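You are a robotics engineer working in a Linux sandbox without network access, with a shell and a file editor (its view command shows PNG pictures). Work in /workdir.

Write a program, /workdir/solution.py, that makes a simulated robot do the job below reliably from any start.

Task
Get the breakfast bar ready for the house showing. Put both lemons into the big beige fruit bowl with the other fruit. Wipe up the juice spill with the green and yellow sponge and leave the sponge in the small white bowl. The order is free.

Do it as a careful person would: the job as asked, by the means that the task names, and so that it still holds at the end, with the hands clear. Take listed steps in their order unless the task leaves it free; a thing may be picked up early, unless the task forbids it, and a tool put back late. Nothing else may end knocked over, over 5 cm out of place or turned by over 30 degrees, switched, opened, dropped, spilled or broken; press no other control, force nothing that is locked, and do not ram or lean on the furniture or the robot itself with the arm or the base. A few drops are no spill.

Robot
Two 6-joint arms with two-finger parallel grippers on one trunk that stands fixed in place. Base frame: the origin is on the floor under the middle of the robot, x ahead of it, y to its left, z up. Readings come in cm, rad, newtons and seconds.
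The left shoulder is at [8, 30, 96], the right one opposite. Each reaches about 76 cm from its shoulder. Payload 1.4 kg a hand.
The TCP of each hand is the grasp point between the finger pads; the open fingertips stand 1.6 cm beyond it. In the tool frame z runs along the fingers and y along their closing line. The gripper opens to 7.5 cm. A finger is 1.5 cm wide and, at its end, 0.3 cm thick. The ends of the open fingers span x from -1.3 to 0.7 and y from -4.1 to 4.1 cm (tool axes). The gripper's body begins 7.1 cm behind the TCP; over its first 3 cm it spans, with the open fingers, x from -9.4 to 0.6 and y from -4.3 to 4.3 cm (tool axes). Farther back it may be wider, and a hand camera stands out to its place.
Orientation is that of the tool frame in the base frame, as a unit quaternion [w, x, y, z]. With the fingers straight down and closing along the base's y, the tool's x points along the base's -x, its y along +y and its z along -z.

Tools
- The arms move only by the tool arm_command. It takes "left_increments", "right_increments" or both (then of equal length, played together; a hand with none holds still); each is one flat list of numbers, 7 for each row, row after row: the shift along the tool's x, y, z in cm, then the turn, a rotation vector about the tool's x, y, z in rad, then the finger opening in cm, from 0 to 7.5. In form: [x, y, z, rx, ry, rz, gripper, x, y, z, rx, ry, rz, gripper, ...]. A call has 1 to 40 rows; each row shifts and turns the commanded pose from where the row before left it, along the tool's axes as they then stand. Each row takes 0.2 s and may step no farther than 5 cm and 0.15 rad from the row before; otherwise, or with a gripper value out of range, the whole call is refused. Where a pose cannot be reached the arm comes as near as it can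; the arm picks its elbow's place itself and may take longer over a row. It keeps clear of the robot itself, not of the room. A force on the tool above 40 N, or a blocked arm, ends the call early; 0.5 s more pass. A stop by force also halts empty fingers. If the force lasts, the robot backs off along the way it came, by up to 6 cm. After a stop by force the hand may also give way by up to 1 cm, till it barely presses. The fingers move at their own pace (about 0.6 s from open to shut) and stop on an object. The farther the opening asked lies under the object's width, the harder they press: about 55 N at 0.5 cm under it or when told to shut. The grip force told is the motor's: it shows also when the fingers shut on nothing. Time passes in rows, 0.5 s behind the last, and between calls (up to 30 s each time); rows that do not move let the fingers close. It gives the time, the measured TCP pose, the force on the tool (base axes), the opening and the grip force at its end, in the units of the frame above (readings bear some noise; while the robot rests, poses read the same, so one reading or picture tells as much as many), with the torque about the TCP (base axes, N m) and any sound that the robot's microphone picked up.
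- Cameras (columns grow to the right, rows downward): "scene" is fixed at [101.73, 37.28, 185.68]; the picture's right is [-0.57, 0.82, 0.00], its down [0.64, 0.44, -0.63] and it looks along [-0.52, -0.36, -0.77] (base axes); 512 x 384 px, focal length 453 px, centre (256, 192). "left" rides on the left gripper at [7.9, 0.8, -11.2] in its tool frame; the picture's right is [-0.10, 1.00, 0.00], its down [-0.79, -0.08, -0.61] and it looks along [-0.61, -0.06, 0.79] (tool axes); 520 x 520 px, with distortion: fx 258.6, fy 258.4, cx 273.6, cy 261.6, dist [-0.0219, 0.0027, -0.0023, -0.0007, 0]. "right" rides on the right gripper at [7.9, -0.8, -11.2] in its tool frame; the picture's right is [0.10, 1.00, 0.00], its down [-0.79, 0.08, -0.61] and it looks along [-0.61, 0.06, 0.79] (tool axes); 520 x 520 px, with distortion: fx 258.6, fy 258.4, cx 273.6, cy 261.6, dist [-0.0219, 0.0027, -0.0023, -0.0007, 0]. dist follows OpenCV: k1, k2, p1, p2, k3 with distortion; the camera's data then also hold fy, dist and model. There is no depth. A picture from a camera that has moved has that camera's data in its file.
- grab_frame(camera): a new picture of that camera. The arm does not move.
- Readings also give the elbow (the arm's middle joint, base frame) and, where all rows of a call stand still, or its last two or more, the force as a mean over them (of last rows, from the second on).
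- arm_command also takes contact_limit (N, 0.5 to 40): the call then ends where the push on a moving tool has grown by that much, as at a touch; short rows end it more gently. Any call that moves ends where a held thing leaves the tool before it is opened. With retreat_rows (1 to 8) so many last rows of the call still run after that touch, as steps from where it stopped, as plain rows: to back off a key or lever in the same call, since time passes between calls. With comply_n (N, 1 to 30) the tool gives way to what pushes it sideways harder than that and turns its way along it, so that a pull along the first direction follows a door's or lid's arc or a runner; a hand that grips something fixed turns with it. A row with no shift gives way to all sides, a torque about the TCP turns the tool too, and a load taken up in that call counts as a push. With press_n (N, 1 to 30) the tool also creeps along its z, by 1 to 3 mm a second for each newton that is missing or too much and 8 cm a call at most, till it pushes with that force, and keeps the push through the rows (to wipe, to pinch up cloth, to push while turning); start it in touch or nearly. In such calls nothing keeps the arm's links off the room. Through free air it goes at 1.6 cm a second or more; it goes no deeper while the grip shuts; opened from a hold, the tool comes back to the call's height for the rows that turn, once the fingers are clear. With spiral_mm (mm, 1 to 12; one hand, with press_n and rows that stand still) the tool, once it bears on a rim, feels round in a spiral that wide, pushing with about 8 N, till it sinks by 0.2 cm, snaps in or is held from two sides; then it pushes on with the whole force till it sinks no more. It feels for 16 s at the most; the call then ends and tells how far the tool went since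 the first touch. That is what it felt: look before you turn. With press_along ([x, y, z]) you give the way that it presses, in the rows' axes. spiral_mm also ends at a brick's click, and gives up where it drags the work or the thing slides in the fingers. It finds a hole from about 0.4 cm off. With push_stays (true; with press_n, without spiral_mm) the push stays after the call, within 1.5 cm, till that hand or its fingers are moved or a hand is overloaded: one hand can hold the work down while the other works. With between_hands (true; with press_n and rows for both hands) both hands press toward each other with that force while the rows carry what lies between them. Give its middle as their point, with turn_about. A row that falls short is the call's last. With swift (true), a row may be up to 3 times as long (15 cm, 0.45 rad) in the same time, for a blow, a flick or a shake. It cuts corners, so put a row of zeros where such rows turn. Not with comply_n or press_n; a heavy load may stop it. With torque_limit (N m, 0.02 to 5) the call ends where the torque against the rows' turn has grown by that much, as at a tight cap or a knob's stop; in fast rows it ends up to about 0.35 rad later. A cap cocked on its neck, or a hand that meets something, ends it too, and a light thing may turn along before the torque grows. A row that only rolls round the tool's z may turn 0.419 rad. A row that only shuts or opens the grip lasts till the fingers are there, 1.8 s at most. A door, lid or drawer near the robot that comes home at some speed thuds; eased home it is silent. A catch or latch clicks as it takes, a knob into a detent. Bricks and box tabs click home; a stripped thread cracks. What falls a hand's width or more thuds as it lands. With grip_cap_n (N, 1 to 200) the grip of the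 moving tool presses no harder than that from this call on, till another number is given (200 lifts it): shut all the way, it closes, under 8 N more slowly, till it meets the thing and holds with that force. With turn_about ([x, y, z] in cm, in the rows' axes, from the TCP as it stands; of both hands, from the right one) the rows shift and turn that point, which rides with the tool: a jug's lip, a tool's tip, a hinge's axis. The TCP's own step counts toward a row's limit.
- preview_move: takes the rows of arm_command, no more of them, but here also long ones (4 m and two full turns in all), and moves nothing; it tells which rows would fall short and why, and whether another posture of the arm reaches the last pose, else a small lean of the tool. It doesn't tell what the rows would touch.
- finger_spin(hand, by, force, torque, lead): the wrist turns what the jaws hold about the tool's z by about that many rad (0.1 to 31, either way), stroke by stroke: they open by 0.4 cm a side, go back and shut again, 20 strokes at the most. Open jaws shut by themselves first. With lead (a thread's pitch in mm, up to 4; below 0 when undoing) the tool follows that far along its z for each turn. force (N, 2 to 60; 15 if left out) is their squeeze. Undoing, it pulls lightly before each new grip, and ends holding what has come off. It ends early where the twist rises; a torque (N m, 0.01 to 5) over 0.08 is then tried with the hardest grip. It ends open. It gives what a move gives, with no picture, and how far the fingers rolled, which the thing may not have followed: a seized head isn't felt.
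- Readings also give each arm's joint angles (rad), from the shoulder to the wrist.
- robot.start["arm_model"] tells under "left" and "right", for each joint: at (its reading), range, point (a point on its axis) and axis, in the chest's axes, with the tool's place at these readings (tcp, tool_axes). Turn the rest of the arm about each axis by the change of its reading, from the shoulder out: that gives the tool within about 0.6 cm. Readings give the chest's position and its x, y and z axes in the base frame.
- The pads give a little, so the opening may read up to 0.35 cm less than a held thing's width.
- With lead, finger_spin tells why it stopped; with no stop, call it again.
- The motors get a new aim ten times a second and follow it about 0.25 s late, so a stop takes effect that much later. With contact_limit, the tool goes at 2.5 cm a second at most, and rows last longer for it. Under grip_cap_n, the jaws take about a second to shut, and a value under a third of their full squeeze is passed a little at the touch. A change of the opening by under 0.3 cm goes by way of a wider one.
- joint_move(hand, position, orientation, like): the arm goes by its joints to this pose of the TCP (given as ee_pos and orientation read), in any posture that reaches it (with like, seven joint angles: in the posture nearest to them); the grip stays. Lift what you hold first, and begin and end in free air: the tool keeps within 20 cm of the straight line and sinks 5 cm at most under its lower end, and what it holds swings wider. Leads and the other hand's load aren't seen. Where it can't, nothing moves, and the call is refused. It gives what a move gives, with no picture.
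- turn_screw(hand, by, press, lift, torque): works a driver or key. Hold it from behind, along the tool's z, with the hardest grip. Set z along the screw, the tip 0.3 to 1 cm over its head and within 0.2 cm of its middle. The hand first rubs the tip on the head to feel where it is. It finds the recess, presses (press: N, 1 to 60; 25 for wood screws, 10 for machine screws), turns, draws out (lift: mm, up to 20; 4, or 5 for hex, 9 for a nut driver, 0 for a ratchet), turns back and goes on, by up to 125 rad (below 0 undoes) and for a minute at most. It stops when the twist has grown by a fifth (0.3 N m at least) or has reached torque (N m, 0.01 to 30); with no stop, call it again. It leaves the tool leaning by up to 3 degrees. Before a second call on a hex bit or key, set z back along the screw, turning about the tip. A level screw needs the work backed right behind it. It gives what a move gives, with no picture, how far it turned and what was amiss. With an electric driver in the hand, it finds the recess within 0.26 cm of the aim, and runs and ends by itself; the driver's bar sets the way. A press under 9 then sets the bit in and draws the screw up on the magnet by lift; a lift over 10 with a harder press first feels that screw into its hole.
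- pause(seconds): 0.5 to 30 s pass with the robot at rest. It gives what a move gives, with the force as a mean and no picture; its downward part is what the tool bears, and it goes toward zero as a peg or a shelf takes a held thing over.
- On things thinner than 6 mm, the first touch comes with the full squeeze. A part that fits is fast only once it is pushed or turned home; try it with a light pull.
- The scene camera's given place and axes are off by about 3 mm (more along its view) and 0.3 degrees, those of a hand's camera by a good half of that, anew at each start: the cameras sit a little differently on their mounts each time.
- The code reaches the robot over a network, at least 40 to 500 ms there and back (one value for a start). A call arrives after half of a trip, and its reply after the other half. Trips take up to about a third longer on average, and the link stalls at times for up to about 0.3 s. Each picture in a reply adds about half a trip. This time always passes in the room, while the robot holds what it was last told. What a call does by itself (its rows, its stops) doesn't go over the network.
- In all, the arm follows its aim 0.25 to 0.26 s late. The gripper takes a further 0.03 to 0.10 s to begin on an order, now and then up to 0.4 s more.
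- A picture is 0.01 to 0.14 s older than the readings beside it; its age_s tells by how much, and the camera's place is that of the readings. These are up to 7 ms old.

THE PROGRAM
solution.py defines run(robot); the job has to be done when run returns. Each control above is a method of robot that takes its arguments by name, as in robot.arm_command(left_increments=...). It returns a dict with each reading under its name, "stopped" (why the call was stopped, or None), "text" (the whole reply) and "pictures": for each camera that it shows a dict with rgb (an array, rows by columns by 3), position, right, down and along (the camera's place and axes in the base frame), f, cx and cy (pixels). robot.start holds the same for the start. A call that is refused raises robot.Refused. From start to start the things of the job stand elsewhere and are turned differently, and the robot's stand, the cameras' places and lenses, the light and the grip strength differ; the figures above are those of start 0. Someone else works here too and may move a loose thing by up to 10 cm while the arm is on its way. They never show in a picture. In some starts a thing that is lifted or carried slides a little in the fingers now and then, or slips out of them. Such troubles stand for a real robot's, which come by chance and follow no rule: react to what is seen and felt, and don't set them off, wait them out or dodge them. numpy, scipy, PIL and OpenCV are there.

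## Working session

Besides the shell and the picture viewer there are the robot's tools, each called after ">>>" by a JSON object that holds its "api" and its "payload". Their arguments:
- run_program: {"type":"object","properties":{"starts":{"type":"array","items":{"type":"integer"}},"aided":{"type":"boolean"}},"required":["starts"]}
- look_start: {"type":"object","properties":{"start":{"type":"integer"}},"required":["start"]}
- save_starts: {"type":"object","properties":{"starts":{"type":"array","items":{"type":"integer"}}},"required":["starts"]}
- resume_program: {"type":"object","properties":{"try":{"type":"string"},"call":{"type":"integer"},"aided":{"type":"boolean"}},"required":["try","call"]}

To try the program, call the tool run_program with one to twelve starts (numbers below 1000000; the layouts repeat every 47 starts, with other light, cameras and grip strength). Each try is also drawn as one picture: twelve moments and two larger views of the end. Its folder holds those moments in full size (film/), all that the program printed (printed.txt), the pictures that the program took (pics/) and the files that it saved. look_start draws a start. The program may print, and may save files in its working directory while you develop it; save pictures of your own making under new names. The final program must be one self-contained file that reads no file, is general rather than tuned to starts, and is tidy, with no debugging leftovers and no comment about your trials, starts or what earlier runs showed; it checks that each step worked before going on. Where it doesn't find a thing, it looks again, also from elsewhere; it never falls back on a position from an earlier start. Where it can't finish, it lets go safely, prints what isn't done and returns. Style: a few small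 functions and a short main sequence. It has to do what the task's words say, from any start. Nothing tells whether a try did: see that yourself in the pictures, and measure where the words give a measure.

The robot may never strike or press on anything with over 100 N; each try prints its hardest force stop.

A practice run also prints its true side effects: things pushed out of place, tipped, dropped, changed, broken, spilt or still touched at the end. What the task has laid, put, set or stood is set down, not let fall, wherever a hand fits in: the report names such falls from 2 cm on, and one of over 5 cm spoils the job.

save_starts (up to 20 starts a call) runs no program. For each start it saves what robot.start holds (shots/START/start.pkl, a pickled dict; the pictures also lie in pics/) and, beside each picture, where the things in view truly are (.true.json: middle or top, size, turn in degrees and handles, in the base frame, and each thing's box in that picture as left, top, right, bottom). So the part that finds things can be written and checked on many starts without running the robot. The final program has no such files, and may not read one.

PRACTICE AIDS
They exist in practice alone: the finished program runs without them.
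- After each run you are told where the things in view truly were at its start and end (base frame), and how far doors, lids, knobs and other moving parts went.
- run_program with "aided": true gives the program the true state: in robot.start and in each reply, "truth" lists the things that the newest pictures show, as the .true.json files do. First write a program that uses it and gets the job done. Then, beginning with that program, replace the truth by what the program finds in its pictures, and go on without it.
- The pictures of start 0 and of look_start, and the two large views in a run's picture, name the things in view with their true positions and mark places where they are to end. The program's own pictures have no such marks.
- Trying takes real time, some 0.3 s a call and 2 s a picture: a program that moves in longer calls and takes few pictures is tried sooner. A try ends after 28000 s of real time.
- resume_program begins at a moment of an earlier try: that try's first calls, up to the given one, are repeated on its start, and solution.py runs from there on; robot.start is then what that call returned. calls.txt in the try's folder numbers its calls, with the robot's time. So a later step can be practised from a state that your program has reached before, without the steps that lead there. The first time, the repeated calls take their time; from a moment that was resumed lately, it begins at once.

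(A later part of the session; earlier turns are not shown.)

```bash
cd /workdir; cat runs/005_start5/printed.txt | grep -v "calib\|^ *$\|ball fruit\|grab_fr" | sed 's/q \[[^]]*\] //' | cut -c1-180
```

```text
    dish fruit bowl [57.  11.6 92.5] 0.91
#2 r n=13 t=5.7 [38.24, -23.57, 111.36] F[-1.6, -2.5, -4.1] o=7.5 g=0.0 
    true [ 38.22 -23.61 111.38] lag [ 0.04 -0.27  0.21]
    jump [-0.35  0.23 -0.26] [-0.1  0.1  0.1  2.3 -0.3 -1.6] [ 0.6  0.5  0.1 -0.  -0.  -0. ] [-0.    0.    0.    0.01 -0.01 -0.01]
#4 r n=14 t=11.8 [39.7, -8.66, 111.47] F[1.0, -0.6, 1.2] o=7.5 g=0.1 
    true [ 39.78  -8.72 111.08] lag [-0.11  0.14  0.35]
    jump [-0.05  0.03 -0.13] [-0.2  0.1  0.1  2.2 -0.3 -1.4] [ 0.5  0.6  0.  -0.  -0.  -0. ] [0.02 0.02 0.02 0.02 0.04 0.06]
#6 r n=19 t=19.0 [46.2, -31.67, 111.02] F[-4.1, 0.7, -4.2] o=7.5 g=0.0 
    true [ 45.82 -31.13 110.49] lag [-0.11  0.1  -0.23]
    jump [0.04 0.11 0.11] [-0.1 -0.   0.   2.5 -0.2 -1.6] [ 0.7  0.6  0.   0.  -0.   0. ] [-0.01 -0.01 -0.02 -0.03  0.06 -0.09]
    dish small bowl [ 45.8 -40.2  92.5] 0.96
    fit sponge [ 42.86 -12.49  93.98] [-1.   -0.01 -0.  ] 428 [0.11 0.16 0.25] [-0.03 -0.05 -0.21 -0.47  0.39  0.01]
    spill 553 [ 56.66 -14.37  92.5 ] [ 53.  -18.6  92.5] [60.2 -9.6 92.5]
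#8 l n=7 t=25.6 [36.23, 47.44, 113.52] F[-5.8, -1.4, -7.2] o=7.5 g=0.1 
    true [ 36.24  47.44 113.53] lag [-0.19  0.12 -0.25]
    jump [-0.49 -0.16 -1.09] [0.1 0.3 0.3 3.9 0.6 2.4] [ 1.   0.5 -0.1 -0.   0.   0. ] [0.01 0.01 0.   0.01 0.02 0.01]
#10 l n=10 t=30.0 [41.24, 32.76, 115.28] F[1.4, 0.4, 2.4] o=7.5 g=0.2 
    true [ 40.96  33.24 114.12] lag [ 0.1  -0.09  0.33]
    jump [-0.05 -0.07  0.02] [0.  0.4 0.3 4.  0.5 2.4] [ 1.   0.5 -0.   0.   0.   0. ] [-0.03 -0.    0.01  0.05 -0.03 -0.05]
#12 l n=10 t=34.5 [47.1, 46.75, 110.73] F[-7.4, -5.9, -6.6] o=7.5 g=0.2 
    true [ 47.08  46.68 109.77] lag [-0.07 -0.03 -0.02]
    jump [ 0.19 -0.28  0.13] [-0.1  0.2  0.2  4.3  0.5  2.3] [ 1.2  0.6 -0.1  0.1  0.   0. ] [-0.13  0.   -0.   -0.04 -0.22 -0.15]
    dish plate [50.8 41.6 92.5] 0.81
    ball lemon [45.  44.5 96.1] 0.65
    ball lemon [54.5 42.5 96.1] 0.59
    fit lemon [45.06 44.4  96.2 ] [ 0.97 -0.13 -0.19] 279 [0.06 0.09 0.16] [ 0.03 -0.05  0.1   0.    0.65 -0.06]
    fit lemon [54.19 42.33 96.04] [0.78 0.62 0.07] 257 [0.08 0.14 0.23] [-0.01  0.18 -0.06  0.03 -0.32 -0.66]
#14 l n=13 t=42.6 [41.47, 13.63, 119.18] F[6.7, -2.5, 7.7] o=7.5 g=0.0 
    true [ 41.36  14.54 117.89] lag [0.27 0.1  0.26]
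    jump [0. 0. 0.] [-0.1  0.2  0.2  4.3  0.5  2.3] [ 1.2  0.6 -0.1  0.1  0.   0. ] [0. 0. 0. 0. 0. 0.]
#16 l n=14 t=47.1 [45.95, 21.86, 120.65] F[-2.2, 0.1, -1.9] o=7.5 g=0.0 
    true [ 45.85  22.78 118.81] lag [-0.18 -0.12  0.24]
    jump [0. 0. 0.] [-0.1  0.2  0.2  4.3  0.5  2.3] [ 1.2  0.6 -0.1  0.1  0.   0. ] [0. 0. 0. 0. 0. 0.]
    dish fruit bowl [56.8 11.8 92.5] 0.7
    in bowl 0
    grasp 0.14 gap 0.66 skew -0.01 y [0.13 0.99 0.09] z [ 0.75 -0.04 -0.67]
#19 l n=12 t=54.8 [42.48, 44.88, 104.4] F[3.1, 1.7, 3.7] o=7.5 g=0.1 
    true [ 42.32  44.69 102.89] lag [0.32 0.09 0.52]
    jump [0. 0. 0.] [-0.1  0.2  0.2  4.3  0.5  2.3] [ 1.2  0.6 -0.1  0.1  0.   0. ] [0. 0. 0. 0. 0. 0.]
    fit lemon [44.51 44.38 96.44] [ 0.97 -0.13 -0.19] 101 [0.06 0.11 0.14] [-1.93 -0.29  0.42  0.08 -0.09  0.03]
#21 l n=4 t=56.5 [42.75, 44.82, 101.41] F[-0.8, 1.3, 2.6] o=7.5 g=0.1 
    true [42.57 44.57 99.91] lag [-0.11  0.05  0.04]
    jump [0. 0. 0.] [-0.1  0.2  0.2  4.3  0.5  2.3] [ 1.2  0.6 -0.1  0.1  0.   0. ] [0. 0. 0. 0. 0. 0.]
    fit lemon [44.84 44.21 96.44] [ 0.97 -0.13 -0.19] 112 [0.05 0.06 0.14] [ 1.17 -0.42  0.22  0.02 -0.02 -0.07]
#23 l n=5 t=58.3 [44.73, 44.55, 97.87] F[0.0, 0.5, 2.5] o=7.5 g=0.0 
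    true [44.49 44.35 96.28] lag [-0.15  0.09  0.06]
    jump [0. 0. 0.] [-0.1  0.2  0.2  4.3  0.5  2.3] [ 1.2  0.6 -0.1  0.1  0.   0. ] [0. 0. 0. 0. 0. 0.]
#25 l n=2 t=60.3 [44.75, 44.55, 97.78] F[-1.5, 0.0, 1.9] o=5.21 g=28.0 
    jump [0. 0. 0.] [-0.1  0.2  0.2  4.3  0.5  2.3] [ 1.2  0.6 -0.1  0.1  0.   0. ] [0. 0. 0. 0. 0. 0.]
#27 l n=8 t=62.7 [41.69, 44.43, 102.23] F[1.8, -1.1, -3.2] o=5.21 g=27.4 
    true [ 41.47  44.14 100.78] lag [-0.32 -0.28 -1.82]
    hold [-0.37  0.    0.16] [-0.51 -0.01  0.86]
    hollows [[-12.0, -1.8, 11.0], [-10.5, 6.8, 11.4], [-3.5, -11.5, 10.9], [0.0, -0.2, 10.1], [0.8, 5.0, 11.4], [2.2, 9.8, 8.0], [7.8, -6.5, 8.1], [10.0, -1.0, 8.0]]
    release 1.16 gap 0.7 0.1 [-10.5    6.75  12.67] y [0.34 0.94 0.  ] z [ 0.55 -0.2  -0.81] 20000
#28 l n=15 t=80.3 [44.04, 18.41, 114.1] F[0.4, 1.0, 2.5] o=5.2 g=27.4 
    true [ 43.65  19.4  112.87] lag [-0.25 -0.01  1.13]
    jump [0. 0. 0.] [-0.1  0.2  0.2  4.3  0.5  2.3] [ 1.2  0.6 -0.1  0.1  0.   0. ] [0. 0. 0. 0. 0. 0.]
    fit lemon [ 43.9  19.  112.6] [ 0.87 -0.34 -0.36] 120 [0.08 0.16 0.4 ] [ 0.25 -0.51 -0.75 -0.03 -0.12 -0.06]
    hold [-0.13 -0.29  0.44] [-0.52 -0.02  0.85]
#30 l n=6 t=82.9 [45.36, 18.02, 108.34] F[3.5, -0.1, 3.4] o=5.2 g=27.0 
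    true [ 44.86  18.96 107.12] lag [-0.35  0.02 -0.35]
#31 l n=1 t=83.7 [45.44, 18.11, 108.2] F[-3.1, 0.2, -4.6] o=5.2 g=27.1 
    true [ 44.95  19.06 106.92] lag [-0.19  0.11 -0.47]
#32 l n=1 t=84.4 [45.62, 18.03, 108.51] F[-1.4, -0.9, -2.0] o=5.2 g=27.5 
    true [ 45.22  19.02 107.3 ] lag [ 0.06  0.06 -0.05]
#33 l n=5 t=86.0 [46.58, 17.65, 107.03] F[-0.1, -0.5, 0.4] o=5.2 g=27.4 
    true [ 46.1   18.62 105.73] lag [ 0.17 -0.06  0.64]
#34 l n=2 t=86.9 [46.6, 17.74, 106.27] F[3.3, -1.4, 3.9] o=5.2 g=27.1 
    true [ 46.11  18.72 105.02] lag [ 0.15  0.05 -0.2 ]
    jump [0. 0. 0.] [-0.1  0.2  0.2  4.3  0.5  2.3] [ 1.2  0.6 -0.1  0.1  0.   0. ] [0. 0. 0. 0. 0. 0.]
#36 l n=2 t=88.8 [46.66, 17.58, 106.31] F[1.6, -0.3, 0.2] o=6.41 g=0.3 
    jump [0. 0. 0.] [-0.1  0.2  0.2  4.3  0.5  2.3] [ 1.2  0.6 -0.1  0.1  0.   0. ] [0. 0. 0. 0. 0. 0.]
#38 l n=8 t=91.6 [44.53, 18.36, 112.87] F[-1.3, -0.7, -3.3] o=6.4 g=0.0 
    true [ 44.11  19.31 111.66] lag [ 0.2  -0.1  -0.09]
#39 l n=2 t=92.8 [44.45, 18.41, 113.03] F[-1.9, 1.5, -2.7] o=7.5 g=0.0 
#40 l n=8 t=95.8 [43.64, 18.41, 118.52] F[-0.6, 0.8, -2.8] o=7.5 g=0.1 
    true [ 43.35  19.55 117.09] lag [ 0.42 -0.02 -0.53]
    jump [0. 0. 0.] [-0.1  0.2  0.2  4.3  0.5  2.3] [ 1.2  0.6 -0.1  0.1  0.   0. ] [0. 0. 0. 0. 0. 0.]
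#42 l n=14 t=100.3 [40.76, 8.8, 120.61] F[1.6, -1.6, 4.6] o=7.5 g=0.0 
    true [ 40.92   9.93 119.04] lag [-0.42  0.03  0.47]
    jump [0. 0. 0.] [-0.1  0.2  0.2  4.3  0.5  2.3] [ 1.2  0.6 -0.1  0.1  0.   0. ] [0. 0. 0. 0. 0. 0.]
    ball lemon [ 46.4   18.6  104.29] 0.52
    in bowl 1
    grasp 0.05 gap 0.86 skew 0.01 y [-0.61  0.79 -0.07] z [ 0.35  0.19 -0.92]
#45 l n=16 t=109.5 [52.78, 41.56, 103.82] F[-11.0, -2.8, -6.1] o=7.5 g=0.0 
    true [ 52.36  41.66 102.94] lag [-0.36  0.2   0.16]
    jump [ 0.04 -0.15  0.13] [-0.5  0.   0.3  4.4  0.6  2.6] [ 1.2  0.8 -0.1  0.1  0.   0. ] [-0.06 -0.04 -0.02 -0.01 -0.1  -0.01]
    fit lemon [54.11 42.31 96.18] [0.78 0.62 0.07] 130 [0.05 0.07 0.11] [-0.2   0.14  0.47 -0.02 -0.04  0.03]
#47 l n=4 t=112.0 [53.57, 41.74, 100.93] F[-5.8, -1.0, -1.3] o=7.5 g=0.1 
    true [ 53.09  41.63 100.18] lag [-0.09 -0.11  0.2 ]
#48 l n=1 t=112.8 [53.69, 41.81, 100.35] F[2.3, 0.0, 0.8] o=7.5 g=0.1 
    true [53.22 41.77 99.6 ] lag [ 0.05  0.05 -0.42]
#49 l n=1 t=113.5 [53.7, 41.85, 100.33] F[8.0, 2.1, 3.7] o=7.5 g=0.1 
    true [53.24 41.73 99.64] lag [ 0.04 -0.02 -0.26]
    jump [-0.03 -0.01 -0.19] [-0.5  0.2  0.2  4.3  0.6  2.6] [ 1.1  0.7 -0.1  0.1  0.   0. ] [-0.05  0.07  0.04  0.01 -0.05 -0.02]
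    fit lemon [54.11 42.32 96.15] [0.78 0.63 0.07] 144 [0.06 0.08 0.13] [ 0.01  0.01 -0.09 -0.01  0.23  0.06]
#51 l n=4 t=116.2 [54.52, 42.17, 96.96] F[10.4, 2.7, 4.2] o=7.5 g=0.1 
    true [54.03 42.03 96.04] lag [ 0.13 -0.11  0.  ]
    jump [0. 0. 0.] [-0.5  0.2  0.2  4.3  0.6  2.6] [ 1.1  0.7 -0.1  0.1  0.   0. ] [-0.05  0.07  0.04  0.01 -0.05 -0.02]
#53 l n=2 t=118.2 [54.46, 42.23, 96.8] F[1.9, 0.0, -0.3] o=5.26 g=28.3 
    jump [0. 0. 0.] [-0.5  0.2  0.2  4.3  0.6  2.6] [ 1.1  0.7 -0.1  0.1  0.   0. ] [-0.05  0.07  0.04  0.01 -0.05 -0.02]
#55 l n=8 t=120.7 [52.79, 41.62, 104.05] F[-9.5, -1.1, -6.3] o=5.26 g=27.8 
    true [ 52.34  41.53 103.15] lag [-0.31  0.08  0.26]
    hold [-0.27  0.   -0.02] [-0.94  0.02  0.33]
    hollows [[-12.0, -1.5, 10.8], [-7.2, 11.8, 14.3], [-3.5, -11.5, 10.9], [0.0, -0.2, 10.1], [2.5, 10.5, 8.9], [7.8, -6.5, 8.1], [9.8, -0.2, 7.9]]
    release 1.7 gap 0.97 0.33 [-6.45 10.95 15.58] y [-0.    1.    0.05] z [ 0.62  0.04 -0.79] 20000
#56 l n=10 t=142.1 [48.51, 21.71, 115.02] F[-3.2, 0.8, -4.8] o=5.26 g=28.5 
    true [ 48.09  22.44 113.81] lag [ 0.23 -0.16 -0.69]
    jump [0. 0. 0.] [-0.5  0.2  0.2  4.3  0.6  2.6] [ 1.1  0.7 -0.1  0.1  0.   0. ] [0. 0. 0. 0. 0. 0.]
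    fit lemon [ 48.14  22.23 113.8 ] [0.95 0.21 0.23] 143 [0.17 0.27 0.4 ] [-0.46 -0.58 -0.32 -0.03  0.94  1.76]
    hold [ 0.   -0.28  0.08] [-0.9   0.21  0.39]
#58 l n=4 t=144.1 [49.64, 21.96, 111.45] F[6.8, -2.0, 3.0] o=5.26 g=28.8 
    true [ 49.17  22.72 110.29] lag [-0.16  0.02  0.03]
#59 l n=6 t=145.9 [50.71, 22.08, 109.16] F[4.9, -2.5, 2.2] o=5.26 g=28.4 
    true [ 50.25  22.8  107.91] lag [0.1  0.04 0.02]
    jump [0. 0. 0.] [-0.5  0.2  0.2  4.3  0.6  2.6] [ 1.1  0.7 -0.1  0.1  0.   0. ] [0. 0. 0. 0. 0. 0.]
#61 l n=2 t=147.7 [50.86, 22.1, 109.46] F[5.2, -1.7, 2.0] o=6.46 g=0.1 
    jump [0. 0. 0.] [-0.5  0.2  0.2  4.3  0.6  2.6] [ 1.1  0.7 -0.1  0.1  0.   0. ] [0. 0. 0. 0. 0. 0.]
#63 l n=7 t=150.4 [48.16, 22.07, 116.35] F[-2.9, 1.8, -4.7] o=6.46 g=0.1 
    true [ 47.79  22.84 115.  ] lag [-0.08  0.24  0.5 ]
#64 l n=2 t=151.4 [48.16, 22.07, 116.36] F[-3.3, 1.6, -3.2] o=7.46 g=0.1 
#65 l n=6 t=155.1 [49.04, 14.44, 115.6] F[2.0, -0.5, 2.1] o=7.46 g=0.0 
    true [ 48.75  15.57 114.36] lag [-0.09 -0.06  0.26]
    jump [0. 0. 0.] [-0.5  0.2  0.2  4.3  0.6  2.6] [ 1.1  0.7 -0.1  0.1  0.   0. ] [0. 0. 0. 0. 0. 0.]
#67 l n=11 t=159.2 [40.85, 6.09, 117.47] F[5.2, -5.3, 7.3] o=7.46 g=0.1 
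    true [ 40.87   7.47 116.21] lag [ 0.3  -0.27 -0.62]
    jump [0. 0. 0.] [-0.5  0.2  0.2  4.3  0.6  2.6] [ 1.1  0.7 -0.1  0.1  0.   0. ] [0. 0. 0. 0. 0. 0.]
    ball lemon [ 46.4   18.6  104.29] 0.54
    ball lemon [ 50.4   23.   107.15] 0.5
    in bowl 2
    strokes [ inf  inf  inf  inf  inf  inf  inf 3.92 2.87 2.88 1.91 1.61 1.03 0.89 0.86 0.83 1.1  4.14  inf  inf  inf] [-2.63 -2.66 -2.67 -2.64 -2.57 -2.48 -2.35  0.72  1.23  1.23 
    grasp 0.9 gap 1.03 [3.14 0.   0.  ] z [ 0.75  0.01 -0.66]
#70 r n=13 t=174.3 [40.12, -12.71, 101.73] F[3.3, 2.0, 1.6] o=7.5 g=0.1 
    true [ 40.18 -12.61 101.2 ] lag [ 0.23 -0.07 -0.13]
    jump [0. 0. 0.] [-0.1 -0.   0.   2.5 -0.2 -1.6] [ 0.7  0.6  0.   0.  -0.   0. ] [0. 0. 0. 0. 0. 0.]
    fit sponge [ 42.84 -12.53  94.01] [-1.   -0.01 -0.  ] 232 [0.13 0.22 0.44] [ 0.08  0.13  0.72 -0.04 -0.85 -0.08]
#72 r n=3 t=175.8 [40.92, -12.47, 99.81] F[-0.4, 0.8, 1.4] o=7.5 g=0.1 
    true [ 40.95 -12.43  99.21] lag [-0.22  0.13  0.57]
#73 r n=1 t=176.6 [41.14, -12.54, 99.18] F[-2.9, -1.6, -1.7] o=7.5 g=0.0 
    true [ 41.16 -12.44  98.56] lag [ 0.03  0.09 -0.19]
    jump [0. 0. 0.] [-0.1 -0.   0.   2.5 -0.2 -1.6] [ 0.7  0.6  0.   0.  -0.   0. ] [0. 0. 0. 0. 0. 0.]
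    fit sponge [ 43.03 -12.94  93.87] [-1.    0.02  0.  ] 245 [0.1  0.57 1.91] [-0.65  1.39 -2.82  0.02 -0.48 -1.54]
Traceback (most recent call last):
  File "solution.py", line 831, in run
    try: _run(r)
         ~~~~^^^
  File "solution.py", line 781, in run
    hold = take(arm, "sponge", sponge, sponge_grasp(arm, sponge, spill), SPONGE_SKIN, np.array([0.3, 0.3, 0.05, 0.003, 0.003, 0.02]), 4.5)
  File "solution.py", line 609, in take
    raise Trouble(f"the {name} is no longer where it was")
<run_path>.Trouble: the sponge is no longer where it was
```

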